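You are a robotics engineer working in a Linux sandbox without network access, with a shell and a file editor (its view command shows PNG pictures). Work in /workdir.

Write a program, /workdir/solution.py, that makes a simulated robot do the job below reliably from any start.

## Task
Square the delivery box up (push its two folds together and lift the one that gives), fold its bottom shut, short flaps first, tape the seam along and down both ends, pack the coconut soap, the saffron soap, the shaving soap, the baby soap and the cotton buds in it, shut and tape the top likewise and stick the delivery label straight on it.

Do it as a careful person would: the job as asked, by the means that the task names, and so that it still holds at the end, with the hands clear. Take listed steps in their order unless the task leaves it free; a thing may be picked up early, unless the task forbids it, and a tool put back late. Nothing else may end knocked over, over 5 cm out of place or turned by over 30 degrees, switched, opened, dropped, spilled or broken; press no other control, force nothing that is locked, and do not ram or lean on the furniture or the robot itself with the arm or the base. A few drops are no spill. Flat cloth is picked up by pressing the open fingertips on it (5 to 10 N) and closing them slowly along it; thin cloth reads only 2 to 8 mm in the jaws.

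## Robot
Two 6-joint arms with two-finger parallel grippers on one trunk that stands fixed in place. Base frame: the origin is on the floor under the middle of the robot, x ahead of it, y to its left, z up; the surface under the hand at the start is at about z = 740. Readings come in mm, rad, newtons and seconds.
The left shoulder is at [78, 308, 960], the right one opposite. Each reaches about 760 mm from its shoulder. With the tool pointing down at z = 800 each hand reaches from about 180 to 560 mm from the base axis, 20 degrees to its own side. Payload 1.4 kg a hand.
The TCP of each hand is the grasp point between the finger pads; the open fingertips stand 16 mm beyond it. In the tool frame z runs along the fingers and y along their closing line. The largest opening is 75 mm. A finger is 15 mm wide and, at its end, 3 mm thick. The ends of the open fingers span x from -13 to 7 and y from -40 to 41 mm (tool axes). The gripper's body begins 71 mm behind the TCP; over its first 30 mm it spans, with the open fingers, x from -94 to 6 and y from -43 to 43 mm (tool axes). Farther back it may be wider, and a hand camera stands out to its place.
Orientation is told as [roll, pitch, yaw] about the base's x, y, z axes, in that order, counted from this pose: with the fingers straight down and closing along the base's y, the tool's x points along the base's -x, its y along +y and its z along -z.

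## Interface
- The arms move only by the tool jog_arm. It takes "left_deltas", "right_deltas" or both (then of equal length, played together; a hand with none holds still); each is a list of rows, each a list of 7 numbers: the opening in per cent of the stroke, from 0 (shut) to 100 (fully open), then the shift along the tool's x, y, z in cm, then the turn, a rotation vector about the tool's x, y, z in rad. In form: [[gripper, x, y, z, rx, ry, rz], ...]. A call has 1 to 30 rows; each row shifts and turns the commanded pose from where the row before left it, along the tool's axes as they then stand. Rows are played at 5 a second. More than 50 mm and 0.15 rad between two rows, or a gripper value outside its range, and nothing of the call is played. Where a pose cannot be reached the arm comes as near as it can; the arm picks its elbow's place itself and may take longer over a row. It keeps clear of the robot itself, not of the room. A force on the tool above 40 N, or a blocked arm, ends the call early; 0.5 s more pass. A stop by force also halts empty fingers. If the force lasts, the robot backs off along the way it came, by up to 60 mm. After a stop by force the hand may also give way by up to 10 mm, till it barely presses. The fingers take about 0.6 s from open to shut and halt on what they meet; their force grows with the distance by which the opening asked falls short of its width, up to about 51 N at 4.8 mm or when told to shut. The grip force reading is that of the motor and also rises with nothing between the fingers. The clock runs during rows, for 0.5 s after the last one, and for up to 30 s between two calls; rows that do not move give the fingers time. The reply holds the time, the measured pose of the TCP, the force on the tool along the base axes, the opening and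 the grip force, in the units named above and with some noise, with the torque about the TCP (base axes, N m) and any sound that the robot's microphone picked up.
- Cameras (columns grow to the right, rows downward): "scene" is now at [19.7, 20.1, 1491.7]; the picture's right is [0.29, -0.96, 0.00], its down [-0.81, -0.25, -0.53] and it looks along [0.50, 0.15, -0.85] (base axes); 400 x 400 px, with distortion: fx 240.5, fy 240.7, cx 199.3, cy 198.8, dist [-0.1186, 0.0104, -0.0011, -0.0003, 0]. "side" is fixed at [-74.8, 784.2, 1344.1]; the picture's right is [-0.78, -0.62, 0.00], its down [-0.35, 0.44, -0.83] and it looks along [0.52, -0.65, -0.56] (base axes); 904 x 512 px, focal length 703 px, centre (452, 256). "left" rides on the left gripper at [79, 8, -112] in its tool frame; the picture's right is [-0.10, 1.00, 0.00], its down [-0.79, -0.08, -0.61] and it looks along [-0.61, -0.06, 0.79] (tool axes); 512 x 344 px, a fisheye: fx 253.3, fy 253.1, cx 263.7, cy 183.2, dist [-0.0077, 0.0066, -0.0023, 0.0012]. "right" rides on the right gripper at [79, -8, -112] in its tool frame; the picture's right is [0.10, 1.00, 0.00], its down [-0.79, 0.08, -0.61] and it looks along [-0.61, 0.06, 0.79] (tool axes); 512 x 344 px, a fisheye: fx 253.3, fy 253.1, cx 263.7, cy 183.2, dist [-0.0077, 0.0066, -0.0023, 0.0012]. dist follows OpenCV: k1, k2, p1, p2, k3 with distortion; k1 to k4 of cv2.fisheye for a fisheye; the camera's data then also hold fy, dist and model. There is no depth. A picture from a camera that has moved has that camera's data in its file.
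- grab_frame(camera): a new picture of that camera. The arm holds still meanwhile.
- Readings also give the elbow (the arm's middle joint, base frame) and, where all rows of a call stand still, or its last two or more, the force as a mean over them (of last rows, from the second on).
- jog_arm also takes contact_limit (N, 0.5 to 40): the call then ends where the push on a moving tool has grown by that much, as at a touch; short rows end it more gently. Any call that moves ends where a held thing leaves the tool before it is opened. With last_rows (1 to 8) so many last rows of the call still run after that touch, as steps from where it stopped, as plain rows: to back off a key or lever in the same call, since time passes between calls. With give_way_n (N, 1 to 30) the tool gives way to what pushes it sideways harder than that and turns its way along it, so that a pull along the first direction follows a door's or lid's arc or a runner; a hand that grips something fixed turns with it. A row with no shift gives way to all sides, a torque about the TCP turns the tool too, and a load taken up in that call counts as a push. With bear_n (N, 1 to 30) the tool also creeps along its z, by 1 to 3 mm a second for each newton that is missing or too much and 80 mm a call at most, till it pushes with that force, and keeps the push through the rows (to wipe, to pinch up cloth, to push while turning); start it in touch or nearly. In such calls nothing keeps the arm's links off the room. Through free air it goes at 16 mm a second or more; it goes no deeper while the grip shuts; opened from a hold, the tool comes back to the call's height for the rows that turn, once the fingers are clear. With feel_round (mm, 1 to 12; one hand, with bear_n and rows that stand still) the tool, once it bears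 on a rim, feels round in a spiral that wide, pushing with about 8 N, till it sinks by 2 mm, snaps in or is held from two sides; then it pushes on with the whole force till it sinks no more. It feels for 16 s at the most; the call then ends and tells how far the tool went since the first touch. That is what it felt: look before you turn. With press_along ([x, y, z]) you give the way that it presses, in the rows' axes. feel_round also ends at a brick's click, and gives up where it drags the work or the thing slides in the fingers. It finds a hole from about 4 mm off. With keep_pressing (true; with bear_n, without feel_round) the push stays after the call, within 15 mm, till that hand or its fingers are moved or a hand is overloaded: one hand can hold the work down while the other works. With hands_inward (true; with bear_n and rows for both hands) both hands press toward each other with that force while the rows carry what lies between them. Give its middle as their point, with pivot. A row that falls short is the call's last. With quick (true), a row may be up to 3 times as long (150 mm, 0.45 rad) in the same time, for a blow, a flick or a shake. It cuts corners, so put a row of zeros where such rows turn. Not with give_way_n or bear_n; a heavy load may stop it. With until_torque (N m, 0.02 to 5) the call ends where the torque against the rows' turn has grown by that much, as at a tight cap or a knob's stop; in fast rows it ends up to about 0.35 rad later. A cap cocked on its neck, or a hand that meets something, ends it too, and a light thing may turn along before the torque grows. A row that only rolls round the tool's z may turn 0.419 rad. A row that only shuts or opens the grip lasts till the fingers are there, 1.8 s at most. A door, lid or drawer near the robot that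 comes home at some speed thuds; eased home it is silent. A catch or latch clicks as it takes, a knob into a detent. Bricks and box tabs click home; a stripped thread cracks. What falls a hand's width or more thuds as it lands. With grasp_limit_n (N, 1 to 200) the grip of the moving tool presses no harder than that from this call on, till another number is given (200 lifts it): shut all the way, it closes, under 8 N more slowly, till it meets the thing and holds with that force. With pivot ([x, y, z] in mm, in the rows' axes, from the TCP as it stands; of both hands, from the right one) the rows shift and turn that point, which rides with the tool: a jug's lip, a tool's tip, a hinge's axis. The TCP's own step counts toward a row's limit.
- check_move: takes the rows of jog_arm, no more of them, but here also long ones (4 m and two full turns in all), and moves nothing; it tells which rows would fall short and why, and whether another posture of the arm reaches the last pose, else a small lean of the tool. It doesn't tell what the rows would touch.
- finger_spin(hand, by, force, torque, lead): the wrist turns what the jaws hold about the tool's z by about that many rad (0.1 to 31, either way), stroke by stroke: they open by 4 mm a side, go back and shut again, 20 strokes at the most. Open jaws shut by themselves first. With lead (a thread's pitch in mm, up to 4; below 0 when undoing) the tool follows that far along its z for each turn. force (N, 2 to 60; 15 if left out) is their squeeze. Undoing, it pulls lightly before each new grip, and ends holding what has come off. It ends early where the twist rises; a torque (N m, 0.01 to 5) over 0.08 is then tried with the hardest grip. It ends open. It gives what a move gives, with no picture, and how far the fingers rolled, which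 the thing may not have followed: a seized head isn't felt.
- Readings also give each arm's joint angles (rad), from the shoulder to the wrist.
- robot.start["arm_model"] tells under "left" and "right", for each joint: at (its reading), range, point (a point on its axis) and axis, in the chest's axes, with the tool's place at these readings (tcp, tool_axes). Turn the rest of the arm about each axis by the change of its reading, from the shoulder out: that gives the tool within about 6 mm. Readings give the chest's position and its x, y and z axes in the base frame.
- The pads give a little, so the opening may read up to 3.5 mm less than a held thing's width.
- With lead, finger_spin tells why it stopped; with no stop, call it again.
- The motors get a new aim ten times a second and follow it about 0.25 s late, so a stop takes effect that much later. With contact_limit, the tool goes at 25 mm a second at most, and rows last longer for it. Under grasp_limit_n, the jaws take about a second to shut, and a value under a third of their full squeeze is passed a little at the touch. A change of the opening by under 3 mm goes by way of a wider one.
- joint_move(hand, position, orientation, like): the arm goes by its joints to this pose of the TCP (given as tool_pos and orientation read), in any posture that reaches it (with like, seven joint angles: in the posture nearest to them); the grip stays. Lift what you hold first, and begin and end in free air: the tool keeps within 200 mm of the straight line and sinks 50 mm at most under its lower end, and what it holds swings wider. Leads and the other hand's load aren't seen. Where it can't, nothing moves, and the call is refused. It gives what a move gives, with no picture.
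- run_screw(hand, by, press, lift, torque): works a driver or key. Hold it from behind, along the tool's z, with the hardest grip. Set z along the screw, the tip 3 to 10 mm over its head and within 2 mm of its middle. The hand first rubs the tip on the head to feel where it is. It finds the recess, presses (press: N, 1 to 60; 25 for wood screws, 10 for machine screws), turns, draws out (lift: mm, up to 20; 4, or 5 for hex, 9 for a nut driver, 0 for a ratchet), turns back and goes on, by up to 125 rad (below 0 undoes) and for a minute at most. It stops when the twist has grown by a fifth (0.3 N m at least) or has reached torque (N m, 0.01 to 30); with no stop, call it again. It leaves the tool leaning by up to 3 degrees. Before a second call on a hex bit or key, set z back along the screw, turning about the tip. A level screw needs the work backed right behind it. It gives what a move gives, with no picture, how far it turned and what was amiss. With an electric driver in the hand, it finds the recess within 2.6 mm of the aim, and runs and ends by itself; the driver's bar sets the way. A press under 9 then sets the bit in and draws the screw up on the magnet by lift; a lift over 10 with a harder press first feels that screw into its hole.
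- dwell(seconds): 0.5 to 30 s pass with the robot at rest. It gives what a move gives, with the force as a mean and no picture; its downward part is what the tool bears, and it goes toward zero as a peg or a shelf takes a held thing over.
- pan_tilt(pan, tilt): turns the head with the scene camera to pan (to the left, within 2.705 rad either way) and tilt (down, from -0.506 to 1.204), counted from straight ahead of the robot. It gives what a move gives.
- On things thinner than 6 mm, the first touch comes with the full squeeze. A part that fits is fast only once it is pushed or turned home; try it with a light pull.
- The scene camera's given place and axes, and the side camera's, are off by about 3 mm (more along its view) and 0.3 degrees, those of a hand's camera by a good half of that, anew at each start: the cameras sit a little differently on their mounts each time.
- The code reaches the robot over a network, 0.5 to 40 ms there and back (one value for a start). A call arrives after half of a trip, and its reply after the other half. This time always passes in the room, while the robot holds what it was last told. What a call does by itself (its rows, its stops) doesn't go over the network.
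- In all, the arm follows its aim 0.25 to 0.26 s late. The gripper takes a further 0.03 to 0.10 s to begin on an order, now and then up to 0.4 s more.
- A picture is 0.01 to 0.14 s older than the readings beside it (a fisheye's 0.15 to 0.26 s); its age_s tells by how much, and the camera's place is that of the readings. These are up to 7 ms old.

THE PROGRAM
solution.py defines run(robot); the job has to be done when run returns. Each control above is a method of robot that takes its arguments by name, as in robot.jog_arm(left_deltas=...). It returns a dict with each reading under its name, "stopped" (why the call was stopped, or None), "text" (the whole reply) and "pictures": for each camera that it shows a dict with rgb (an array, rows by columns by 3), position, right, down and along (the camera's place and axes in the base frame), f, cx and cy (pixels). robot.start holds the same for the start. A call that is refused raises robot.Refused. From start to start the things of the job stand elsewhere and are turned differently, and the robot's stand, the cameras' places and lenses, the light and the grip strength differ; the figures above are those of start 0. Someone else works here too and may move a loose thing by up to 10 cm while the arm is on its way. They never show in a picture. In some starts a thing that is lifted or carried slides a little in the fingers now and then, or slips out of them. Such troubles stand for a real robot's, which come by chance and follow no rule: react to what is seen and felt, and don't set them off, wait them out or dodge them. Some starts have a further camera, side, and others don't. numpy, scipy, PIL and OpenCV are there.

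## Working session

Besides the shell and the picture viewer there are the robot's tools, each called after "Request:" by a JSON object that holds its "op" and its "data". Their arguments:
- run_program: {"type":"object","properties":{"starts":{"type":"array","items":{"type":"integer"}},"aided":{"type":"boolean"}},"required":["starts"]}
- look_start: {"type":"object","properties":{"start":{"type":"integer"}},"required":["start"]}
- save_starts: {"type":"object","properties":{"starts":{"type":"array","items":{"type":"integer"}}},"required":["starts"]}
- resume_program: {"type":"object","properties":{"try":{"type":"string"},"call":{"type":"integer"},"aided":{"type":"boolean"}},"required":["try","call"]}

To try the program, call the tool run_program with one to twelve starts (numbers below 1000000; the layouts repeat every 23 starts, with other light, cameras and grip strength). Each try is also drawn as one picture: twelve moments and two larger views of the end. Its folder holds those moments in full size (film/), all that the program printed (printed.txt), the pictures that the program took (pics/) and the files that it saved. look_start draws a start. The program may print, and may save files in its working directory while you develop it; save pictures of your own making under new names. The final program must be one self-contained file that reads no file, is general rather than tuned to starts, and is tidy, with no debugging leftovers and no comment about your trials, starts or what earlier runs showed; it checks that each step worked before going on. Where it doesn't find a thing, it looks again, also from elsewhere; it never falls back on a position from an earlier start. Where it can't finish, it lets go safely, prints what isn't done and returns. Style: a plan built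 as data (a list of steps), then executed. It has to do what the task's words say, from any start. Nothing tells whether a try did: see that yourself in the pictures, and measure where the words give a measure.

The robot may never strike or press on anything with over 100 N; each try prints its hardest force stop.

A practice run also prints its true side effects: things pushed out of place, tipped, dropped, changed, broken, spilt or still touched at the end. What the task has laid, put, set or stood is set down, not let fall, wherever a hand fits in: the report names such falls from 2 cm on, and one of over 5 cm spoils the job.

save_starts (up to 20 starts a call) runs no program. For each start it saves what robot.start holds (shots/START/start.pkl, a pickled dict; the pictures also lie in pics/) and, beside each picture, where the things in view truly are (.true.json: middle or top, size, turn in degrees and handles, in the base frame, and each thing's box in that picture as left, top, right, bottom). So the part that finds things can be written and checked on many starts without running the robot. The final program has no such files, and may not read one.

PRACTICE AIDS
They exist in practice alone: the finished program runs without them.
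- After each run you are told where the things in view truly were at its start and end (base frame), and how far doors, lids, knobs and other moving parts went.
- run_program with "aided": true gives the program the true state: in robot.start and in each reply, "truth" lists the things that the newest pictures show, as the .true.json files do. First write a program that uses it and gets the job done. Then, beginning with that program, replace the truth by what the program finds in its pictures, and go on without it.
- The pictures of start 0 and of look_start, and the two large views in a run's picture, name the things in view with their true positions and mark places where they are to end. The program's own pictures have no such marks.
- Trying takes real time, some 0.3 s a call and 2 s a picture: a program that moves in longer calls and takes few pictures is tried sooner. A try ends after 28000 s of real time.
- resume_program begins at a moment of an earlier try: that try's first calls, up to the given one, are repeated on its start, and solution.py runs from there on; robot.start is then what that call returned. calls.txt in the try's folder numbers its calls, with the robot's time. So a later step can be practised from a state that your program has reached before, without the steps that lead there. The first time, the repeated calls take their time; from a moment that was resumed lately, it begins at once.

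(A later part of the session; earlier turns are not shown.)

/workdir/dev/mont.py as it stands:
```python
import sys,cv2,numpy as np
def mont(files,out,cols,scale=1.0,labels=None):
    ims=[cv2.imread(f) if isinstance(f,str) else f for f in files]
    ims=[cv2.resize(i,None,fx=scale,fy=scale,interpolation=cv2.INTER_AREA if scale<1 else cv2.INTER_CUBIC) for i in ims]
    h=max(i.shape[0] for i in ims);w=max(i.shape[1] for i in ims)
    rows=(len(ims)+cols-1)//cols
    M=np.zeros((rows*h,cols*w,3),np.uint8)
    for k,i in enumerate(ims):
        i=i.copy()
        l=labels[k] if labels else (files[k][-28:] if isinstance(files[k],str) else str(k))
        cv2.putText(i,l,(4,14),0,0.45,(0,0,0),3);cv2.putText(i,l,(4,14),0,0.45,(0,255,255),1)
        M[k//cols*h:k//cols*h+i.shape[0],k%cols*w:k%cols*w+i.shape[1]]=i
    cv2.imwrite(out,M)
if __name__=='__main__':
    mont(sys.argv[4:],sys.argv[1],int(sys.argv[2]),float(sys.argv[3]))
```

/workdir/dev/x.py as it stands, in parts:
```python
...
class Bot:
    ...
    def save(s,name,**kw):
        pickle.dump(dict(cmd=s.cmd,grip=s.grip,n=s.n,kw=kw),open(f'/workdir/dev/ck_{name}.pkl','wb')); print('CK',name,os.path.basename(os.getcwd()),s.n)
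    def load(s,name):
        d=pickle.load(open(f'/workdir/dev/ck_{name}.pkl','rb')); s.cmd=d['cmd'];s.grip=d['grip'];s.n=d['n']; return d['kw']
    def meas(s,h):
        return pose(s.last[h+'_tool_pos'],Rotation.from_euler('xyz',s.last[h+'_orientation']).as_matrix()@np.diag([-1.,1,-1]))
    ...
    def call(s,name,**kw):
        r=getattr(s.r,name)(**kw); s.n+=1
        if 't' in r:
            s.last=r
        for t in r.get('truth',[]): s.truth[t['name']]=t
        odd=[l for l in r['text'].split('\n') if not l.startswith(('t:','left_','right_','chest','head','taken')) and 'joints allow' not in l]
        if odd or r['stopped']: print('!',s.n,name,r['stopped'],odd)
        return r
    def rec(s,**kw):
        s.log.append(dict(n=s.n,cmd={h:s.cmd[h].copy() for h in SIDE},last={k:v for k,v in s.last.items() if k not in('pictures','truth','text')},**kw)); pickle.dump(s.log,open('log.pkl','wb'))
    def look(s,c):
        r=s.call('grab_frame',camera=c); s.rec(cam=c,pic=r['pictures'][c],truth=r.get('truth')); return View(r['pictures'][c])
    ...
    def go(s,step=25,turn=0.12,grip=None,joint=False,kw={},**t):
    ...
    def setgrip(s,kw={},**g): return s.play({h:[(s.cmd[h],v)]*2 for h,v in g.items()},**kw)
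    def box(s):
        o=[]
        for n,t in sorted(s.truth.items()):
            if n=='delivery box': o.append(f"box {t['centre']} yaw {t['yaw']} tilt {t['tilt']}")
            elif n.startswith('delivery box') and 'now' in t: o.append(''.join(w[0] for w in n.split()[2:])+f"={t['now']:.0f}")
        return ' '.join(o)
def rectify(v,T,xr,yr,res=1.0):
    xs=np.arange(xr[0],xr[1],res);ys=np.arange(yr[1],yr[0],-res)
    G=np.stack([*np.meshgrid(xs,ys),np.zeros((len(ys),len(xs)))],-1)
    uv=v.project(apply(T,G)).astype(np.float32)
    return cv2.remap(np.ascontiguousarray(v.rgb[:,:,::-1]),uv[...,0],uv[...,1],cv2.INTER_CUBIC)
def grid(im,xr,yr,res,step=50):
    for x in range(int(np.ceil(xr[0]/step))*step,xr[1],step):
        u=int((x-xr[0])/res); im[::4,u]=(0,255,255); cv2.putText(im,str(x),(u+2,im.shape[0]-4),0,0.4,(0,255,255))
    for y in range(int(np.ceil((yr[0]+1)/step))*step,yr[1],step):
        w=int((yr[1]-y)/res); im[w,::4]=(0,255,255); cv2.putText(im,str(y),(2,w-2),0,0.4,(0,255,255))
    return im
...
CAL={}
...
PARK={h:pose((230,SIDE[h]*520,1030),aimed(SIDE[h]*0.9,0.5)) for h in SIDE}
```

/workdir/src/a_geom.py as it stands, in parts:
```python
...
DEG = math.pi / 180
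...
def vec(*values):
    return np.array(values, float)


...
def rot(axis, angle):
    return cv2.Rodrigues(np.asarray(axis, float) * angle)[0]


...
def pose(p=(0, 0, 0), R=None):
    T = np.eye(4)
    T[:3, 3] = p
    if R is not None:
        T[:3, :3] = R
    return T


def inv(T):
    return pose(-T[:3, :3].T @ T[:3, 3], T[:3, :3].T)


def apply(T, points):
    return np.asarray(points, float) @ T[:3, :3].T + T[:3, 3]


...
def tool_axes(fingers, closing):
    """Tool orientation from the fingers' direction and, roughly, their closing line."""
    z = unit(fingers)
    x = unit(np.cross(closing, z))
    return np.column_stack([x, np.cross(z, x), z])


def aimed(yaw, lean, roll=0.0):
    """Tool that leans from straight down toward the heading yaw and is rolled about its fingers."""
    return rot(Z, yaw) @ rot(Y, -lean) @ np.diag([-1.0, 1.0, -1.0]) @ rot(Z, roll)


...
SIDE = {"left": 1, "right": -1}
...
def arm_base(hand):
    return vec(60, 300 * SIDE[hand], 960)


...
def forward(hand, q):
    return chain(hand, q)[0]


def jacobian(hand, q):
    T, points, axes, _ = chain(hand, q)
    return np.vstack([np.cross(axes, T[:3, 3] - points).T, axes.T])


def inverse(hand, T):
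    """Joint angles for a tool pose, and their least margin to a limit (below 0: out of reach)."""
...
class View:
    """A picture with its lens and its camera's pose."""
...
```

```bash
cd /workdir; cat >> dev/x.py <<'E'
COMP=1/vec(90,90,90,10,10,9)
LOAD={h:None for h in SIDE}
def setcal(h,dq,b):
    B=pose(arm_base(h)); CAL[h]=(vec(*dq)*DEG,B@pose(b[:3],rot(vec(*b[3:],0)*DEG,1))@inv(B))
def cal4():
    setcal('left',(0.24,0.5,-0.04,-2.65,-0.09,-0.25),(-11.8,-1,-0.55,0.29,-0.72))
    setcal('right',(-0.17,0.63,-0.09,-2.1,0.6,-4.1),(-9.7,0.8,-0.24,-0.15,-0.65))
def to_read(h,T):
    F=None
    if isinstance(T,tuple): T,F,at=(*T,vec(0,0,12))[:3]
    dq,B=CAL[h]; q,m=inverse(h,inv(B)@T); W=np.zeros(6)
    if F is not None: W+=np.r_[F,np.cross(T[:3,:3]@at,F)]/1000
    if LOAD[h]: F=Z*LOAD[h][0]; W+=np.r_[F,np.cross(T[:3,:3]@LOAD[h][1],F)]/1000
    if m<0: print('UNREACH true',h,q,m)
    return forward(h,q-dq+COMP*(jacobian(h,q).T@W))
def to_true(h,T):
    dq,B=CAL[h]; return B@forward(h,inverse(h,T)[0]+dq)
def tgo(b,**k):
    for h in SIDE:
        if h in k: k[h]=[to_read(h,T) for T in (k[h] if isinstance(k[h],list) else [k[h]])]
    return b.go(**k)
def tip(p,R): return pose(p,R)@pose((0,0,-16))
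def tipof(b,h): return apply(to_true(h,b.meas(h)),[0,0,16])
def sheet(run,cam='side',crop=None,cols=4,scale=1,sel=slice(None),out='view/a.jpg'):
    F=sorted(glob.glob(f'/workdir/runs/{run}*/pics/*_{cam}.png'))[1:][sel]
    ims=[cv2.imread(f) for f in F]
    if crop: ims=[i[crop[1]:crop[3],crop[0]:crop[2]] for i in ims]
    mont(ims,'/workdir/'+out,cols,scale,[os.path.basename(f)[:-4] for f in F])
E
cat > solution.py <<'E'
import sys; sys.path.insert(0,'/workdir/dev')
from x import *
def run(robot):
    b=Bot(robot); cal4()
    b.go(joint=True,step=40,**PARK)
    b.call('pan_tilt',pan=0.25,tilt=0.8)
    for roll in (0,1.57):
        T=pose((290,60,1215),tool_axes((0.25,-1,0),(0.7,0.17,-0.7)))@pose(R=rot(Z,roll))
        if inverse('left',T)[1]<0: T=T@pose(R=rot(Z,np.pi))
        tgo(b,joint=True,step=40,left=T); b.look('scene'); b.rec(T=to_true('left',b.meas('left')))
    b.setgrip(left=0,right=0); b.look('scene'); b.rec(T=to_true('left',b.meas('left')))
    b.call('pan_tilt',pan=0.25,tilt=1.1)
    c=vec(420,130,740)
    def P(h,out,z,tilt): return tip(c+[0,SIDE[h]*out,z],rot(X,-SIDE[h]*tilt*DEG)@aimed(0,0))
    tgo(b,joint=True,left=P('left',185,130,0),right=P('right',185,130,0))
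    tgo(b,step=12,left=P('left',185,1,0),right=P('right',185,1,0))
    b.look('side'); b.look('scene'); print(tipof(b,'left'),tipof(b,'right'),b.box()); b.save('sq')
    for a in (2,2,6,12,20,35,50,70,90,100):
        half=(200+140*np.cos(a*DEG))/2+5; f=5
        tgo(b,step=6,turn=0.05,left=(P('left',half,1,min(a*0.45,42)),-Y*f),right=(P('right',half,1+max(0,135*np.sin(a*DEG)-5),min(a*0.45,42)),Y*f))
        b.look('side'); print(a,tipof(b,'left'),tipof(b,'right'),b.box())
    b.save('sq90')
    tgo(b,step=3,left=P('left',150,60,42),right=P('right',190,134,42))
    b.look('side'); print(b.box()); b.call('dwell',seconds=5); b.look('side'); print(b.box())
E
```

```text
(no output)
```

Request:
{"op": "run_program", "data": {"starts": [4], "aided": true}}

```text
start 4: the program ran to its end; ended at 53 s after 38 calls; force stops 0; side effects: none; picture: runs/006_start4/film.png
truly, at the start (base frame, mm): delivery box middle [410.0, 200.0, 742.0], turned -90.0 degrees; coconut soap middle [316.0, 441.0, 766.0], turned 145.0 degrees; delivery box inside top [365.0, 200.0, 813.0], turned -90.0 degrees; saffron soap middle [543.0, 493.0, 766.0], turned 148.0 degrees; shaving soap middle [514.0, 339.0, 760.0], turned 90.0 degrees; baby soap middle [582.0, 207.0, 764.0], turned 98.0 degrees; cotton buds middle [578.0, 395.0, 762.0], turned -89.0 degrees; delivery label middle [313.0, -135.0, 815.0], turned -90.0 degrees; delivery box back bottom flap middle [324.0, 60.0, 751.0], turned to 0.0 degrees (shut 90.0, open 0.0); label feeder middle [351.0, -135.0, 777.0], turned -90.0 degrees; delivery box back wall middle [410.0, 60.0, 751.0], turned to 178.0 degrees (shut 90.0, open 0.0); delivery box front bottom flap middle [324.0, 200.0, 742.0], turned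 to 0.0 degrees (shut 90.0, open 0.0); delivery box left bottom flap middle [328.0, 230.0, 748.0], turned to 0.0 degrees (shut 90.0, open 0.0); delivery box back top flap middle [496.0, 60.0, 751.0], turned to 0.0 degrees (shut 90.0, open 0.0); delivery box left wall middle [410.0, 230.0, 748.0], turned to 2.0 degrees (shut 90.0, open 0.0); display hook middle [352.0, 542.0, 751.0], turned -87.0 degrees
truly, at the end (base frame, mm): coconut soap middle [316.0, 441.0, 766.0], turned 145.0 degrees; delivery box inside top [363.0, 173.0, 813.0], turned -88.0 degrees; saffron soap middle [543.0, 493.0, 766.0], turned 148.0 degrees; shaving soap middle [514.0, 339.0, 760.0], turned 90.0 degrees; baby soap middle [582.0, 207.0, 764.0], turned 98.0 degrees; cotton buds middle [578.0, 395.0, 762.0], turned -89.0 degrees; delivery label middle [313.0, -135.0, 815.0], turned -90.0 degrees; delivery box left wall middle [406.0, 204.0, 748.0], turned to 2.0 degrees (shut 90.0, open 0.0); delivery box left top flap middle [489.0, 207.0, 748.0], turned to -0.2 degrees (shut 90.0, open 0.0); label feeder middle [351.0, -135.0, 777.0], turned -90.0 degrees; delivery box left bottom flap middle [324.0, 202.0, 749.0], turned to -1.2 degrees (shut 90.0, open 0.0); delivery box front top flap middle [493.0, 177.0, 742.0], turned to 0.6 degrees (shut 90.0, open 0.0); delivery box front bottom flap middle [321.0, 172.0, 742.0], turned to 1.2 degrees (shut 90.0, open 0.0); delivery box back wall middle [412.0, 35.0, 751.0], turned to 178.0 degrees (shut 90.0, open 0.0); delivery box right top flap middle [495.0, 7.0, 745.0], turned to 0.6 degrees (shut 90.0, open 0.0); delivery box back top flap middle [498.0, 37.0, 751.0], turned to -0.2 degrees (shut 90.0, open 0.0)
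truly, parts that move: delivery box back bottom flap turns from 90 (shut) to 0 (open) degrees: 0 at the start, 0 to 0.4 on the way, 0.4 at the end; delivery box back wall turns from 90 (shut) to 0 (open) degrees: 178 at the start, 177.9 to 178 on the way, 178 at the end; delivery box front bottom flap turns from 90 (shut) to 0 (open) degrees: 0 at the start, 0 to 1.2 on the way, 1.2 at the end; delivery box left bottom flap turns from 90 (shut) to 0 (open) degrees: 0 at the start, -1.2 to 0 on the way, -1.2 at the end; delivery box back top flap turns from 90 (shut) to 0 (open) degrees: 0 at the start, -0.2 to 0 on the way, -0.2 at the end; delivery box left wall turns from 90 (shut) to 0 (open) degrees: 2 at the start, 2 to 2.1 on the way, 2 at the end; delivery box left top flap turns from 90 (shut) to 0 (open) degrees: 0 at the start, -0.2 to 0 on the way, -0.2 at the end; delivery box front top flap turns from 90 (shut) to 0 (open) degrees: 0 at the start, 0 to 0.6 on the way, 0.6 at the end
[421.7 315.  743.1] [420.35 -54.64 744.  ] box [410.0, 200.0, 742.0] yaw -90.0 tilt 0 bbf=0 btf=0 bw=178 fbf=0 ftf=0 lbf=0 ltf=0 lw=2
CK sq 006_start4 13
2 [420.32 300.82 742.37] [420.86 -39.82 743.71] box [410.0, 201.0, 742.0] yaw -90.0 tilt 0 bbf=0 btf=0 bw=178 fbf=0 ftf=0 lbf=0 ltf=0 lw=2
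2 [420.64 300.82 742.49] [420.86 -39.82 743.71] box [410.0, 201.0, 742.0] yaw -90.0 tilt 0 bbf=0 btf=0 bw=178 fbf=0 ftf=0 lbf=0 ltf=0 lw=2
6 [420.75 300.35 742.21] [420.49 -39.95 746.14] box [410.0, 200.0, 742.0] yaw -90.0 tilt 0 bbf=0 btf=0 bw=178 fbf=0 ftf=0 lbf=0 ltf=0 lw=2
12 [421.32 299.05 742.16] [418.89 -40.   761.12] box [409.0, 199.0, 747.0] yaw -90.0 tilt 3 bbf=0 btf=0 bw=178 fbf=0 ftf=0 lbf=0 ltf=0 lw=2
20 [420.86 297.57 742.83] [419.72 -39.71 779.18] box [410.0, 198.0, 752.0] yaw -90.0 tilt 6 bbf=0 btf=0 bw=178 fbf=0 ftf=0 lbf=0 ltf=0 lw=2
35 [420.88 295.99 742.37] [419.05 -35.18 810.81] box [410.0, 198.0, 761.0] yaw -90.0 tilt 11 bbf=0 btf=0 bw=178 fbf=0 ftf=0 lbf=0 ltf=0 lw=2
50 [421.   294.08 741.95] [419.3 -29.8 835.8] box [410.0, 198.0, 761.0] yaw -90.0 tilt 11 bbf=0 btf=0 bw=178 fbf=0 ftf=0 lbf=0 ltf=0 lw=2
70 [421.56 292.4  742.06] [420.9  -20.94 861.16] box [410.0, 198.0, 761.0] yaw -90.0 tilt 11 bbf=0 btf=0 bw=178 fbf=0 ftf=0 lbf=0 ltf=0 lw=2
90 [422.71 290.38 741.67] [423.56 -17.79 866.31] box [410.0, 198.0, 761.0] yaw -90.0 tilt 11 bbf=0 btf=0 bw=178 fbf=0 ftf=0 lbf=0 ltf=0 lw=2
100 [422.85 289.56 741.6 ] [427.29 -17.43 866.56] box [410.0, 198.0, 761.0] yaw -90.0 tilt 11 bbf=0 btf=0 bw=178 fbf=0 ftf=0 lbf=0 ltf=0 lw=2
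CK sq90 006_start4 33
box [410.0, 198.0, 761.0] yaw -90.0 tilt 11 bbf=0 btf=-0 bw=178 fbf=1 ftf=1 lbf=-1 ltf=-0 lw=2
box [410.0, 198.0, 761.0] yaw -90.0 tilt 11 bbf=0 btf=-0 bw=178 fbf=1 ftf=1 lbf=-1 ltf=-0 lw=2
```

```bash
cd /workdir; python3 - <<'E'
import sys; sys.path.insert(0,'/workdir/dev')
from x import *
run=sorted(os.listdir('runs'))[-1]
sheet(run,crop=(230,20,660,370),scale=0.85,sel=slice(1,None))
L=pickle.load(open(f'runs/{run}/log.pkl','rb')); ims=[]
for a,e in zip(L,L[1:]):
    if 'T' in e:
        T=e['T']@pose(R=np.column_stack([Z,X,Y])) if not ims else e['T']@pose((-30,0,0),np.column_stack([Z,Y,-X]))
        A=((-300,40),(-140,120),0.6); ims.append(grid(rectify(View(a['pic']),T,*A),*A,20))
mont([np.clip(i*1.6,0,255).astype(np.uint8) for i in ims],'view/b.jpg',3)
E
```

```text
(no output)
```

View /workdir/view/a.jpg

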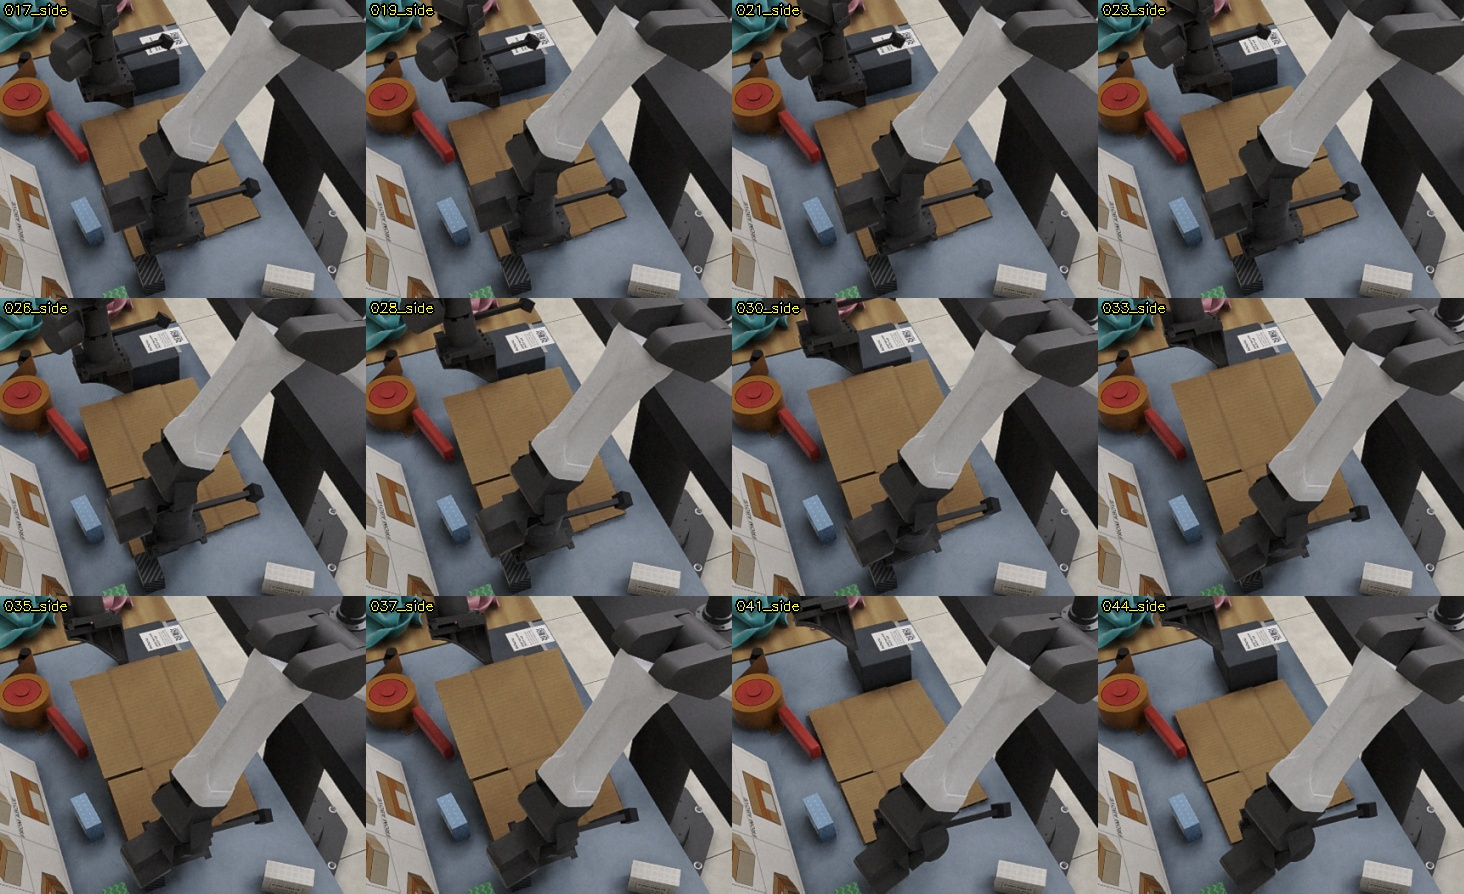

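View /workdir/view/b.jpg

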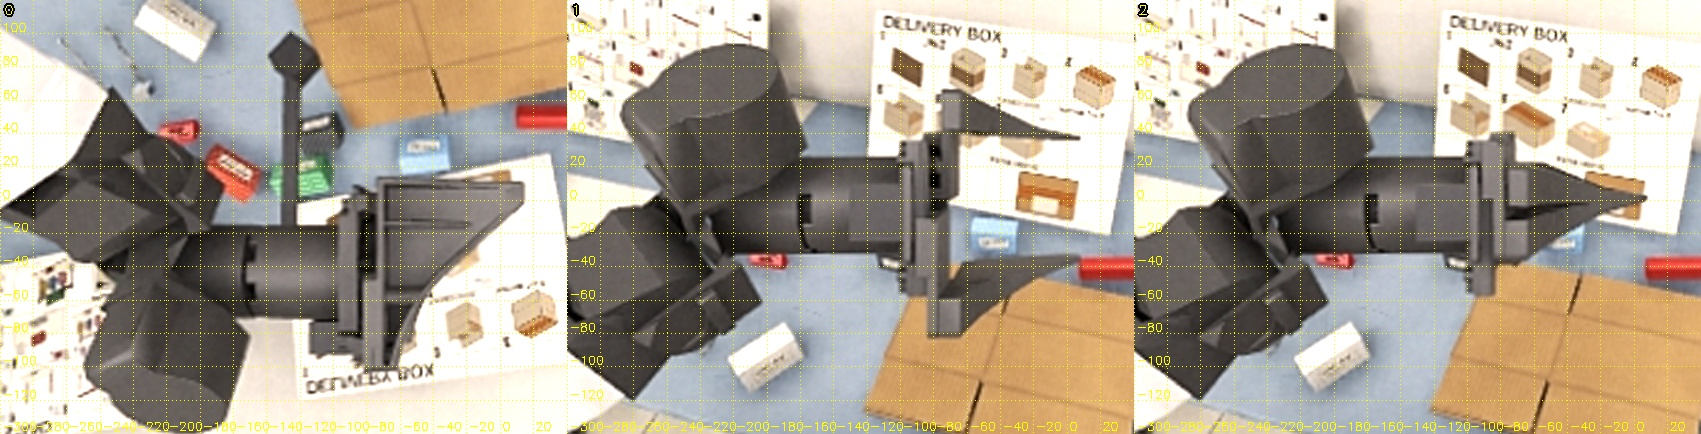

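```bash
cd /workdir
cat > solution.py <<'E'
import sys; sys.path.insert(0,'/workdir/dev')
from x import *
def run(robot):
    b=Bot(robot); cal4(); b.load('sq')
    c=vec(420,130,740)
    def P(h,out,z,tilt): return tip(c+[0,SIDE[h]*out,z],rot(X,-SIDE[h]*tilt*DEG)@aimed(0,0))
    def ang():
        b.truth={}; b.look('side'); t=b.truth
        return [t[n]['now'] if 'back' not in n else 180-t[n]['now'] for n in t if n.endswith('wall')][0]
    tgo(b,step=6,left=P('left',182,-3,25),right=P('right',177,-3,25))
    print('table',tipof(b,'left'),tipof(b,'right'))
    for zl,zr in ((3,11),(5,9),(5,13)):
        tgo(b,step=6,left=P('left',178,zl,25),right=P('right',176,zr,25))
        for f in (3,12,22,32):
            tgo(b,step=5,turn=0.03,left=(P('left',172,zl,25),-Y*f),right=(P('right',172,zr,25),Y*f))
            l,r=tipof(b,'left'),tipof(b,'right'); print(f,l,r,b.F('left'),b.F('right'))
            if l[1]-r[1]<332: print(ang()); b.look('scene'); return
        tgo(b,step=5,turn=0.03,left=P('left',178,zl,25),right=P('right',176,zr,25))
E
```

```text
(no output)
```

Request:
{"op": "resume_program", "data": {"try": "006_start4", "call": 13, "aided": true}}

```text
start 4: the program ran to its end; ended at 28 s after 5 calls; force stops 0; side effects: order carton left is still touched; picture: runs/007_start4/film.png
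truly, at the start (base frame, mm): delivery box middle [410.0, 200.0, 742.0], turned -90.0 degrees; coconut soap middle [316.0, 441.0, 766.0], turned 145.0 degrees; delivery box inside top [365.0, 200.0, 813.0], turned -90.0 degrees; saffron soap middle [543.0, 493.0, 766.0], turned 148.0 degrees; shaving soap middle [514.0, 339.0, 760.0], turned 90.0 degrees; baby soap middle [582.0, 207.0, 764.0], turned 98.0 degrees; cotton buds middle [578.0, 395.0, 762.0], turned -89.0 degrees; delivery label middle [313.0, -135.0, 815.0], turned -90.0 degrees; delivery box back bottom flap middle [324.0, 60.0, 751.0], turned to 0.0 degrees (shut 90.0, open 0.0); label feeder middle [351.0, -135.0, 777.0], turned -90.0 degrees; delivery box back wall middle [410.0, 60.0, 751.0], turned to 178.0 degrees (shut 90.0, open 0.0); delivery box front bottom flap middle [324.0, 200.0, 742.0], turned to 0.0 degrees (shut 90.0, open 0.0); delivery box left bottom flap middle [328.0, 230.0, 748.0], turned to 0.0 degrees (shut 90.0, open 0.0); delivery box back top flap middle [496.0, 60.0, 751.0], turned to 0.0 degrees (shut 90.0, open 0.0); delivery box left wall middle [410.0, 230.0, 748.0], turned to 2.0 degrees (shut 90.0, open 0.0); display hook middle [352.0, 542.0, 751.0], turned -87.0 degrees
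truly, at the end (base frame, mm): coconut soap middle [316.0, 441.0, 766.0], turned 145.0 degrees; delivery box inside top [365.0, 192.0, 814.0], turned -90.0 degrees; saffron soap middle [543.0, 493.0, 766.0], turned 148.0 degrees; shaving soap middle [514.0, 339.0, 760.0], turned 90.0 degrees; baby soap middle [582.0, 207.0, 764.0], turned 98.0 degrees; cotton buds middle [578.0, 395.0, 762.0], turned -89.0 degrees; delivery label middle [313.0, -135.0, 815.0], turned -90.0 degrees; delivery box left wall middle [409.0, 222.0, 749.0], turned to 2.0 degrees (shut 90.0, open 0.0); delivery box back wall middle [410.0, 52.0, 750.0], turned to 178.0 degrees (shut 90.0, open 0.0); delivery box left top flap middle [491.0, 223.0, 749.0], turned to 0.0 degrees (shut 90.0, open 0.0); delivery box right bottom flap middle [327.0, 22.0, 744.0], turned to -0.0 degrees (shut 90.0, open 0.0); label feeder middle [351.0, -135.0, 777.0], turned -90.0 degrees; delivery box back top flap middle [496.0, 53.0, 750.0], turned to 0.0 degrees (shut 90.0, open 0.0); delivery box left bottom flap middle [327.0, 222.0, 749.0], turned to 0.0 degrees (shut 90.0, open 0.0); delivery box front top flap middle [495.0, 192.0, 742.0], turned to 0.0 degrees (shut 90.0, open 0.0); delivery box back bottom flap middle [323.0, 52.0, 750.0], turned to 0.0 degrees (shut 90.0, open 0.0)
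truly, parts that move: delivery box back bottom flap turns from 90 (shut) to 0 (open) degrees: 0 at the start, 0 to 0 on the way, 0 at the end; delivery box back wall turns from 90 (shut) to 0 (open) degrees: 178 at the start, 178 to 178 on the way, 178 at the end; delivery box front bottom flap turns from 90 (shut) to 0 (open) degrees: 0 at the start, 0 to 0 on the way, 0 at the end; delivery box left bottom flap turns from 90 (shut) to 0 (open) degrees: 0 at the start, 0 to 0 on the way, 0 at the end; delivery box back top flap turns from 90 (shut) to 0 (open) degrees: 0 at the start, 0 to 0 on the way, 0 at the end; delivery box left wall turns from 90 (shut) to 0 (open) degrees: 2 at the start, 2 to 2 on the way, 2 at the end; delivery box left top flap turns from 90 (shut) to 0 (open) degrees: 0 at the start, 0 to 0 on the way, 0 at the end; delivery box front top flap turns from 90 (shut) to 0 (open) degrees: 0 at the start, 0 to 0 on the way, 0 at the end
table [419.69 312.98 740.61] [419.08 -50.69 739.69]
3 [417.33 291.94 744.15] [420.93 -32.11 754.25] [ 0.1  0.6 -0.8] [-0.4 -0.3  1.2]
2.0
```

```bash
cd /workdir; python3 - <<'E'
s=open('solution.py').read()
s=s[:s.index("    for zl,zr")]+'''
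    for zl,zr,tl,tr in ((2,7,25,25),(0,4,25,25),(0,0,12,12),(0,0,6,6),(0,0,0,0),(3,3,40,40)):
        print('--',zl,zr,tl,tr)
        tgo(b,step=6,left=P('left',178,zl,tl),right=P('right',176,zr,tr))
        for f in (0,3,15,32):
            tgo(b,step=5,turn=0.03,left=(P('left',169,zl,tl),-Y*f),right=(P('right',169,zr,tr),Y*f))
            l,r=tipof(b,'left'),tipof(b,'right'); print(f,l.round(1),r.round(1),b.F('left'),b.F('right'))
            if l[1]-r[1]<332: print(ang()); b.look('scene'); return
        tgo(b,step=5,turn=0.03,left=P('left',178,zl,tl),right=P('right',176,zr,tr))
'''
open('solution.py','w').write(s)
E
```

```text
(no output)
```

Request:
{"op": "resume_program", "data": {"try": "006_start4", "call": 13, "aided": true}}

```text
start 4: the program ran to its end; ended at 36 s after 8 calls; force stops 0; side effects: order carton is still touched; order carton right is still touched; order carton back is still touched; picture: runs/008_start4/film.png
truly, at the start (base frame, mm): delivery box middle [410.0, 200.0, 742.0], turned -90.0 degrees; coconut soap middle [316.0, 441.0, 766.0], turned 145.0 degrees; delivery box inside top [365.0, 200.0, 813.0], turned -90.0 degrees; saffron soap middle [543.0, 493.0, 766.0], turned 148.0 degrees; shaving soap middle [514.0, 339.0, 760.0], turned 90.0 degrees; baby soap middle [582.0, 207.0, 764.0], turned 98.0 degrees; cotton buds middle [578.0, 395.0, 762.0], turned -89.0 degrees; delivery label middle [313.0, -135.0, 815.0], turned -90.0 degrees; delivery box back bottom flap middle [324.0, 60.0, 751.0], turned to 0.0 degrees (shut 90.0, open 0.0); label feeder middle [351.0, -135.0, 777.0], turned -90.0 degrees; delivery box back wall middle [410.0, 60.0, 751.0], turned to 178.0 degrees (shut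 90.0, open 0.0); delivery box front bottom flap middle [324.0, 200.0, 742.0], turned to 0.0 degrees (shut 90.0, open 0.0); delivery box left bottom flap middle [328.0, 230.0, 748.0], turned to 0.0 degrees (shut 90.0, open 0.0); delivery box back top flap middle [496.0, 60.0, 751.0], turned to 0.0 degrees (shut 90.0, open 0.0); delivery box left wall middle [410.0, 230.0, 748.0], turned to 2.0 degrees (shut 90.0, open 0.0); display hook middle [352.0, 542.0, 751.0], turned -87.0 degrees
truly, at the end (base frame, mm): delivery box middle [412.0, 200.0, 743.0], turned -91.0 degrees; coconut soap middle [316.0, 441.0, 766.0], turned 145.0 degrees; delivery box inside top [367.0, 200.0, 814.0], turned -91.0 degrees; saffron soap middle [543.0, 493.0, 766.0], turned 148.0 degrees; shaving soap middle [514.0, 339.0, 760.0], turned 90.0 degrees; baby soap middle [582.0, 207.0, 764.0], turned 98.0 degrees; cotton buds middle [578.0, 395.0, 762.0], turned -89.0 degrees; delivery label middle [313.0, -135.0, 815.0], turned -90.0 degrees; delivery box left wall middle [412.0, 230.0, 750.0], turned to 2.8 degrees (shut 90.0, open 0.0); delivery box right wall middle [410.0, 30.0, 745.0], turned to 2.8 degrees (shut 90.0, open 0.0); delivery box left top flap middle [494.0, 229.0, 750.0], turned to 0.0 degrees (shut 90.0, open 0.0); delivery box back wall middle [410.0, 60.0, 752.0], turned to 177.2 degrees (shut 90.0, open 0.0); label feeder middle [351.0, -135.0, 777.0], turned -90.0 degrees; delivery box left bottom flap middle [330.0, 231.0, 750.0], turned to 0.0 degrees (shut 90.0, open 0.0); delivery box right bottom flap middle [327.0, 31.0, 745.0], turned to -0.0 degrees (shut 90.0, open 0.0); delivery box back top flap middle [496.0, 59.0, 752.0], turned to 0.0 degrees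 (shut 90.0, open 0.0)
truly, parts that move: delivery box back bottom flap turns from 90 (shut) to 0 (open) degrees: 0 at the start, 0 to 0 on the way, 0 at the end; delivery box back wall turns from 90 (shut) to 0 (open) degrees: 178 at the start, 177.2 to 178 on the way, 177.2 at the end; delivery box front bottom flap turns from 90 (shut) to 0 (open) degrees: 0 at the start, 0 to 0 on the way, 0 at the end; delivery box left bottom flap turns from 90 (shut) to 0 (open) degrees: 0 at the start, 0 to 0 on the way, 0 at the end; delivery box back top flap turns from 90 (shut) to 0 (open) degrees: 0 at the start, 0 to 0 on the way, 0 at the end; delivery box left wall turns from 90 (shut) to 0 (open) degrees: 2 at the start, 2 to 2.8 on the way, 2.8 at the end; delivery box right wall turns from 90 (shut) to 0 (open) degrees: 2 at the start, 2 to 2.8 on the way, 2.8 at the end; delivery box left top flap turns from 90 (shut) to 0 (open) degrees: 0 at the start, 0 to 0 on the way, 0 at the end
table [419.69 312.6  740.6 ] [418.1  -50.46 739.77]
-- 2 7 25 25
0 [420.2 301.4 740.7] [418.6 -40.7 744.7] [ 0.9  1.  -0.9] [-6.8 -3.8  1.1]
3 [419.3 299.6 741.1] [418.1 -39.7 745.2] [-0.5  2.9  0.2] [-0.8 -4.6 -0.2]
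15 [419.8 296.1 742.8] [417.3 -36.1 747.9] [-1.7 12.9 -0.9] [ -8.  -17.7   1.7]
32 [421.  292.3 745.9] [415.1 -31.2 750.8] [ 4.2 30.3 -0.3] [ -1.8 -28.7   0.3]
2.8
```

```bash
cd /workdir; python3 - <<'E'
s=open('solution.py').read()
s=s[:s.index("    for zl,zr")]+'''
    zl,zr,tl,tr=2,7,25,25
    tgo(b,step=6,left=P('left',178,zl,tl),right=P('right',176,zr,tr))
    for f,dl,dr in ((0,0,0),(3,0,0),(15,0,0),(20,0,0),(20,0,0),(25,0,0),(25,0,0),(25,0,10),(25,0,20),(30,0,20),(30,0,20),(30,0,20),(5,0,10),(5,0,10)):
        tgo(b,step=5,turn=0.03,left=(P('left',169,zl+dl,tl),-Y*f),right=(P('right',169,zr+dr,tr),Y*f))
        l,r=tipof(b,'left'),tipof(b,'right'); print(b.last['t'],f,l.round(1),r.round(1),b.F('left'),b.F('right'),ang() if f>3 else '')
        if l[1]-r[1]<300: b.look('scene'); return
'''
open('solution.py','w').write(s)
E
```

```text
(no output)
```

Request:
{"op": "resume_program", "data": {"try": "006_start4", "call": 13, "aided": true}}

```text
start 4: the program ran to its end; ended at 48 s after 28 calls; force stops 0; side effects: order carton is still touched; order carton right is still touched; order carton back is still touched; order carton left is still touched; picture: runs/009_start4/film.png
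truly, at the start (base frame, mm): delivery box middle [410.0, 200.0, 742.0], turned -90.0 degrees; coconut soap middle [316.0, 441.0, 766.0], turned 145.0 degrees; delivery box inside top [365.0, 200.0, 813.0], turned -90.0 degrees; saffron soap middle [543.0, 493.0, 766.0], turned 148.0 degrees; shaving soap middle [514.0, 339.0, 760.0], turned 90.0 degrees; baby soap middle [582.0, 207.0, 764.0], turned 98.0 degrees; cotton buds middle [578.0, 395.0, 762.0], turned -89.0 degrees; delivery label middle [313.0, -135.0, 815.0], turned -90.0 degrees; delivery box back bottom flap middle [324.0, 60.0, 751.0], turned to 0.0 degrees (shut 90.0, open 0.0); label feeder middle [351.0, -135.0, 777.0], turned -90.0 degrees; delivery box back wall middle [410.0, 60.0, 751.0], turned to 178.0 degrees (shut 90.0, open 0.0); delivery box front bottom flap middle [324.0, 200.0, 742.0], turned to 0.0 degrees (shut 90.0, open 0.0); delivery box left bottom flap middle [328.0, 230.0, 748.0], turned to 0.0 degrees (shut 90.0, open 0.0); delivery box back top flap middle [496.0, 60.0, 751.0], turned to 0.0 degrees (shut 90.0, open 0.0); delivery box left wall middle [410.0, 230.0, 748.0], turned to 2.0 degrees (shut 90.0, open 0.0); display hook middle [352.0, 542.0, 751.0], turned -87.0 degrees
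truly, at the end (base frame, mm): delivery box middle [411.0, 200.0, 742.0], turned -90.0 degrees; coconut soap middle [316.0, 441.0, 766.0], turned 145.0 degrees; delivery box inside top [367.0, 200.0, 814.0], turned -90.0 degrees; saffron soap middle [543.0, 493.0, 766.0], turned 148.0 degrees; shaving soap middle [514.0, 339.0, 760.0], turned 90.0 degrees; baby soap middle [582.0, 207.0, 764.0], turned 98.0 degrees; cotton buds middle [578.0, 395.0, 762.0], turned -89.0 degrees; delivery label middle [313.0, -135.0, 815.0], turned -90.0 degrees; delivery box left wall middle [411.0, 231.0, 755.0], turned to 7.7 degrees (shut 90.0, open 0.0); delivery box right wall middle [412.0, 30.0, 751.0], turned to 7.7 degrees (shut 90.0, open 0.0); delivery box left top flap middle [494.0, 231.0, 755.0], turned to 0.0 degrees (shut 90.0, open 0.0); delivery box back wall middle [412.0, 61.0, 764.0], turned to 172.3 degrees (shut 90.0, open 0.0); label feeder middle [351.0, -135.0, 777.0], turned -90.0 degrees; delivery box left bottom flap middle [329.0, 230.0, 755.0], turned to 0.0 degrees (shut 90.0, open 0.0); delivery box right bottom flap middle [330.0, 30.0, 751.0], turned to -0.0 degrees (shut 90.0, open 0.0); delivery box front top flap middle [498.0, 200.0, 742.0], turned to 0.0 degrees (shut 90.0, open 0.0)
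truly, parts that move: delivery box back bottom flap turns from 90 (shut) to 0 (open) degrees: 0 at the start, 0 to 0 on the way, 0 at the end; delivery box back wall turns from 90 (shut) to 0 (open) degrees: 178 at the start, 164.4 to 178 on the way, 172.3 at the end; delivery box front bottom flap turns from 90 (shut) to 0 (open) degrees: 0 at the start, 0 to 0 on the way, 0 at the end; delivery box left bottom flap turns from 90 (shut) to 0 (open) degrees: 0 at the start, 0 to 0 on the way, 0 at the end; delivery box back top flap turns from 90 (shut) to 0 (open) degrees: 0 at the start, 0 to 0 on the way, 0 at the end; delivery box left wall turns from 90 (shut) to 0 (open) degrees: 2 at the start, 2 to 15.6 on the way, 7.7 at the end; delivery box right wall turns from 90 (shut) to 0 (open) degrees: 2 at the start, 2 to 15.6 on the way, 7.7 at the end; delivery box left top flap turns from 90 (shut) to 0 (open) degrees: 0 at the start, 0 to 0 on the way, 0 at the end
table [419.69 312.6  740.6 ] [418.1  -50.46 739.77]
27.8 0 [420.6 303.4 740.7] [418.9 -40.4 744.8] [ 2.5  2.7 -0.8] [-4.1 -2.4  0. ] 
29.3 3 [419.7 299.3 741. ] [417.9 -39.2 745. ] [-7.2  1.   1.4] [ 1.6 -2.6 -0.6] 
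32.2 15 [419.9 295.7 742.9] [417.1 -36.1 748.9] [ 1.2 14.2  0.5] [  5.2 -13.9  -1.5] 2.5
33.7 20 [419.9 295.3 743.4] [416.9 -34.5 748.3] [-1.  18.1 -0.5] [  1.9 -16.    0.3] 2.0
34.5 20 [419.9 295.4 743.4] [416.9 -34.7 748.2] [ 0.2 17.3 -1.1] [  1.8 -17.3  -0.1] 2.0
36.0 25 [420.  293.9 744.2] [417.6 -33.3 749.9] [ 2.3 22.6 -0.6] [ -9.6 -24.    2. ] 2.6
36.8 25 [419.8 294.1 744. ] [417.9 -33.4 750. ] [ 1.4 22.  -0.2] [ -2.1 -22.4  -0.1] 2.7
37.7 25 [419.8 294.1 744. ] [419.1 -33.2 755.9] [ 1.1 22.7 -1.1] [ -0.5 -21.7  -1.1] 4.9
38.7 25 [419.7 294.  744. ] [422.4 -31.3 770.4] [ 1.1 22.3 -0.9] [ -0.2 -21.    0.8] 11.0
40.2 30 [420.  292.4 744.4] [422.5 -27.  781.6] [ 3.8 26.4 -0.8] [  2.7 -25.3   3.8] 15.5
41.0 30 [419.8 292.8 744. ] [422.7 -27.4 781.5] [ 1.1 27.1 -0.9] [ -1.1 -26.8   3.8] 15.5
41.8 30 [419.8 292.8 744. ] [422.8 -27.4 781.5] [ 1.2 27.3 -1.2] [ -1.5 -25.3   3.9] 15.6
47.5 5 [420.  298.6 743.1] [420.7 -37.6 761.3] [-2.7  4.5 -1. ] [ 6.6 -2.9 -1.9] 7.8
48.3 5 [420.  298.5 743.1] [420.3 -37.7 760.5] [-0.5  5.3 -0.9] [ 0.4 -5.   0.8] 7.7
```

```bash
cd /workdir
python3 - <<'E'
s=open('solution.py').read()
s=s[:s.index("    for f,dl")]+'''
    def at(a,f,down=0):
        half=(200+140*np.cos(a*DEG))/2-1
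        return dict(left=(P('left',half,zl,25+max(0,a-20)*0.33),-Y*f-Z*down),right=(P('right',half,2+140*np.sin(a*DEG),25+max(0,a-20)*0.2),Y*f-Z*down))
    def arc(L,step=6):
        W=[at(*w) for w in L]; tgo(b,step=step,turn=0.04,**{h:[w[h] for w in W] for h in SIDE})
        l,r=tipof(b,'left'),tipof(b,'right'); print(b.last['t'],L[-1],l.round(1),r.round(1),b.F('left'),b.F('right'),ang())
    arc([(2.2,0),(2.2,3),(2.2,25)])
    arc([(6,25),(12,22)])
    arc([(20,16),(30,12)])
    arc([(40,10),(50,9,1),(60,8,2)])
    arc([(70,7,2),(80,6,2),(90,5,2)]); b.save('sq90')
    arc([(90,0,2)]);arc([(80,0,2),(70,0,2)]);arc([(60,0,1),(50,0,0)])
    arc([(60,4,2),(70,7,2),(80,6,2),(90,5,2),(100,5,3),(110,5,3),(120,5,4)]); b.save('sq120')
    arc([(120,0,2),(110,0,2),(100,0,2)]);arc([(90,0,1),(80,0,0),(70,0,-1)])
    b.call('dwell',seconds=10); print(ang())
'''
open('solution.py','w').write(s)
E
```

```text
(no output)
```

Request:
{"op": "resume_program", "data": {"try": "006_start4", "call": 13, "aided": true}}

```text
start 4: the program ran to its end; ended at 64 s after 26 calls; force stops 0; side effects: order carton right is still touched; order carton back is still touched; picture: runs/010_start4/film.png
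truly, at the start (base frame, mm): delivery box middle [410.0, 200.0, 742.0], turned -90.0 degrees; coconut soap middle [316.0, 441.0, 766.0], turned 145.0 degrees; delivery box inside top [365.0, 200.0, 813.0], turned -90.0 degrees; saffron soap middle [543.0, 493.0, 766.0], turned 148.0 degrees; shaving soap middle [514.0, 339.0, 760.0], turned 90.0 degrees; baby soap middle [582.0, 207.0, 764.0], turned 98.0 degrees; cotton buds middle [578.0, 395.0, 762.0], turned -89.0 degrees; delivery label middle [313.0, -135.0, 815.0], turned -90.0 degrees; delivery box back bottom flap middle [324.0, 60.0, 751.0], turned to 0.0 degrees (shut 90.0, open 0.0); label feeder middle [351.0, -135.0, 777.0], turned -90.0 degrees; delivery box back wall middle [410.0, 60.0, 751.0], turned to 178.0 degrees (shut 90.0, open 0.0); delivery box front bottom flap middle [324.0, 200.0, 742.0], turned to 0.0 degrees (shut 90.0, open 0.0); delivery box left bottom flap middle [328.0, 230.0, 748.0], turned to 0.0 degrees (shut 90.0, open 0.0); delivery box back top flap middle [496.0, 60.0, 751.0], turned to 0.0 degrees (shut 90.0, open 0.0); delivery box left wall middle [410.0, 230.0, 748.0], turned to 2.0 degrees (shut 90.0, open 0.0); display hook middle [352.0, 542.0, 751.0], turned -87.0 degrees
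truly, at the end (base frame, mm): delivery box middle [425.0, 97.0, 742.0], turned -97.0 degrees; coconut soap middle [316.0, 441.0, 766.0], turned 145.0 degrees; saffron soap middle [543.0, 493.0, 766.0], turned 148.0 degrees; shaving soap middle [523.0, 316.0, 760.0], turned 92.0 degrees; baby soap middle [582.0, 207.0, 764.0], turned 98.0 degrees; cotton buds middle [578.0, 395.0, 762.0], turned -89.0 degrees; delivery label middle [313.0, -135.0, 815.0], turned -90.0 degrees; delivery box left wall middle [439.0, 208.0, 813.0], turned to 97.7 degrees (shut 90.0, open 0.0); delivery box right wall middle [413.0, 6.0, 813.0], turned to 97.7 degrees (shut 90.0, open 0.0); delivery box left bottom flap middle [357.0, 218.0, 813.0], turned to 0.0 degrees (shut 90.0, open 0.0); delivery box right top flap middle [495.0, -5.0, 813.0], turned to -0.0 degrees (shut 90.0, open 0.0); delivery box back wall middle [427.0, 116.0, 884.0], turned to 82.3 degrees (shut 90.0, open 0.0); delivery box right bottom flap middle [331.0, 16.0, 813.0], turned to -0.0 degrees (shut 90.0, open 0.0); delivery box left top flap middle [520.0, 197.0, 813.0], turned to 0.0 degrees (shut 90.0, open 0.0); delivery box back top flap middle [513.0, 105.0, 884.0], turned to 0.0 degrees (shut 90.0, open 0.0); delivery box back bottom flap middle [341.0, 127.0, 884.0], turned to 0.0 degrees (shut 90.0, open 0.0)
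truly, parts that move: delivery box back bottom flap turns from 90 (shut) to 0 (open) degrees: 0 at the start, 0 to 0 on the way, 0 at the end; delivery box back wall turns from 90 (shut) to 0 (open) degrees: 178 at the start, 53.7 to 178 on the way, 82.3 at the end; delivery box front bottom flap turns from 90 (shut) to 0 (open) degrees: 0 at the start, 0 to 0 on the way, 0 at the end; delivery box left bottom flap turns from 90 (shut) to 0 (open) degrees: 0 at the start, 0 to 0 on the way, 0 at the end; delivery box back top flap turns from 90 (shut) to 0 (open) degrees: 0 at the start, 0 to 0 on the way, 0 at the end; delivery box left wall turns from 90 (shut) to 0 (open) degrees: 2 at the start, 2 to 126.3 on the way, 97.7 at the end; delivery box right wall turns from 90 (shut) to 0 (open) degrees: 2 at the start, 2 to 126.3 on the way, 97.7 at the end; delivery box left top flap turns from 90 (shut) to 0 (open) degrees: 0 at the start, 0 to 0 on the way, 0 at the end
table [419.69 312.98 740.61] [419.08 -50.69 739.69]
32.2 (2.2, 25) [419.7 293.2 745.5] [414.5 -33.6 750.7] [ 6.2 25.6 -2.6] [ -2.7 -23.3   1.8] 2.9
33.6 (12, 22) [419.7 294.1 744. ] [421.3 -31.8 776.7] [-1.4 19.3  0. ] [  6.2 -16.6   0.6] 13.3
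35.6 (30, 12) [418.6 291.3 743. ] [429.9 -17.8 825. ] [-3.1  9.9 -0.3] [ -4.2 -12.4   5.6] 36.2
37.5 (60, 8, 2) [421.2 264.1 741.7] [421.   11.  871.8] [-3.   4.2  1.4] [-4.1 -5.2  1. ] 67.5
39.3 (90, 5, 2) [428.5 228.4 749.3] [419.   38.6 885.6] [-4.9  2.9  5.2] [-1.3 -2.6  3.1] 96.1
CK sq90 010_start4 25
40.6 (90, 0, 2) [429.  232.1 748.3] [419.6  29.7 883.3] [4.  1.  3.7] [-1.5 -2.6  1.6] 92.7
42.2 (70, 0, 2) [425.6 249.3 743.3] [419.1   6.2 880.4] [ 0.5 -0.7  2.2] [-3.4 -1.3  3.3] 80.2
43.8 (50, 0, 0) [419.  271.4 741.8] [420.  -15.1 857.8] [ 8.   2.4 -3.5] [ 0.3 -2.   1.8] 54.4
49.1 (120, 5, 4) [441.5 199.1 756.7] [420.1  74.4 865.6] [0.5 5.7 8.2] [-0.3 -1.1  2.6] 126.3
CK sq120 010_start4 33
51.5 (100, 0, 2) [435.5 210.4 751.3] [417.7  44.4 875.9] [-4.1 -4.5  6. ] [-2.5 -0.5  1.9] 110.8
53.6 (70, 0, -1) [421.8 247.7 744.7] [420.4  12.9 882.5] [ 2.1 -0.5  0.9] [-5.4 -2.2  1.8] 97.8
97.7
```

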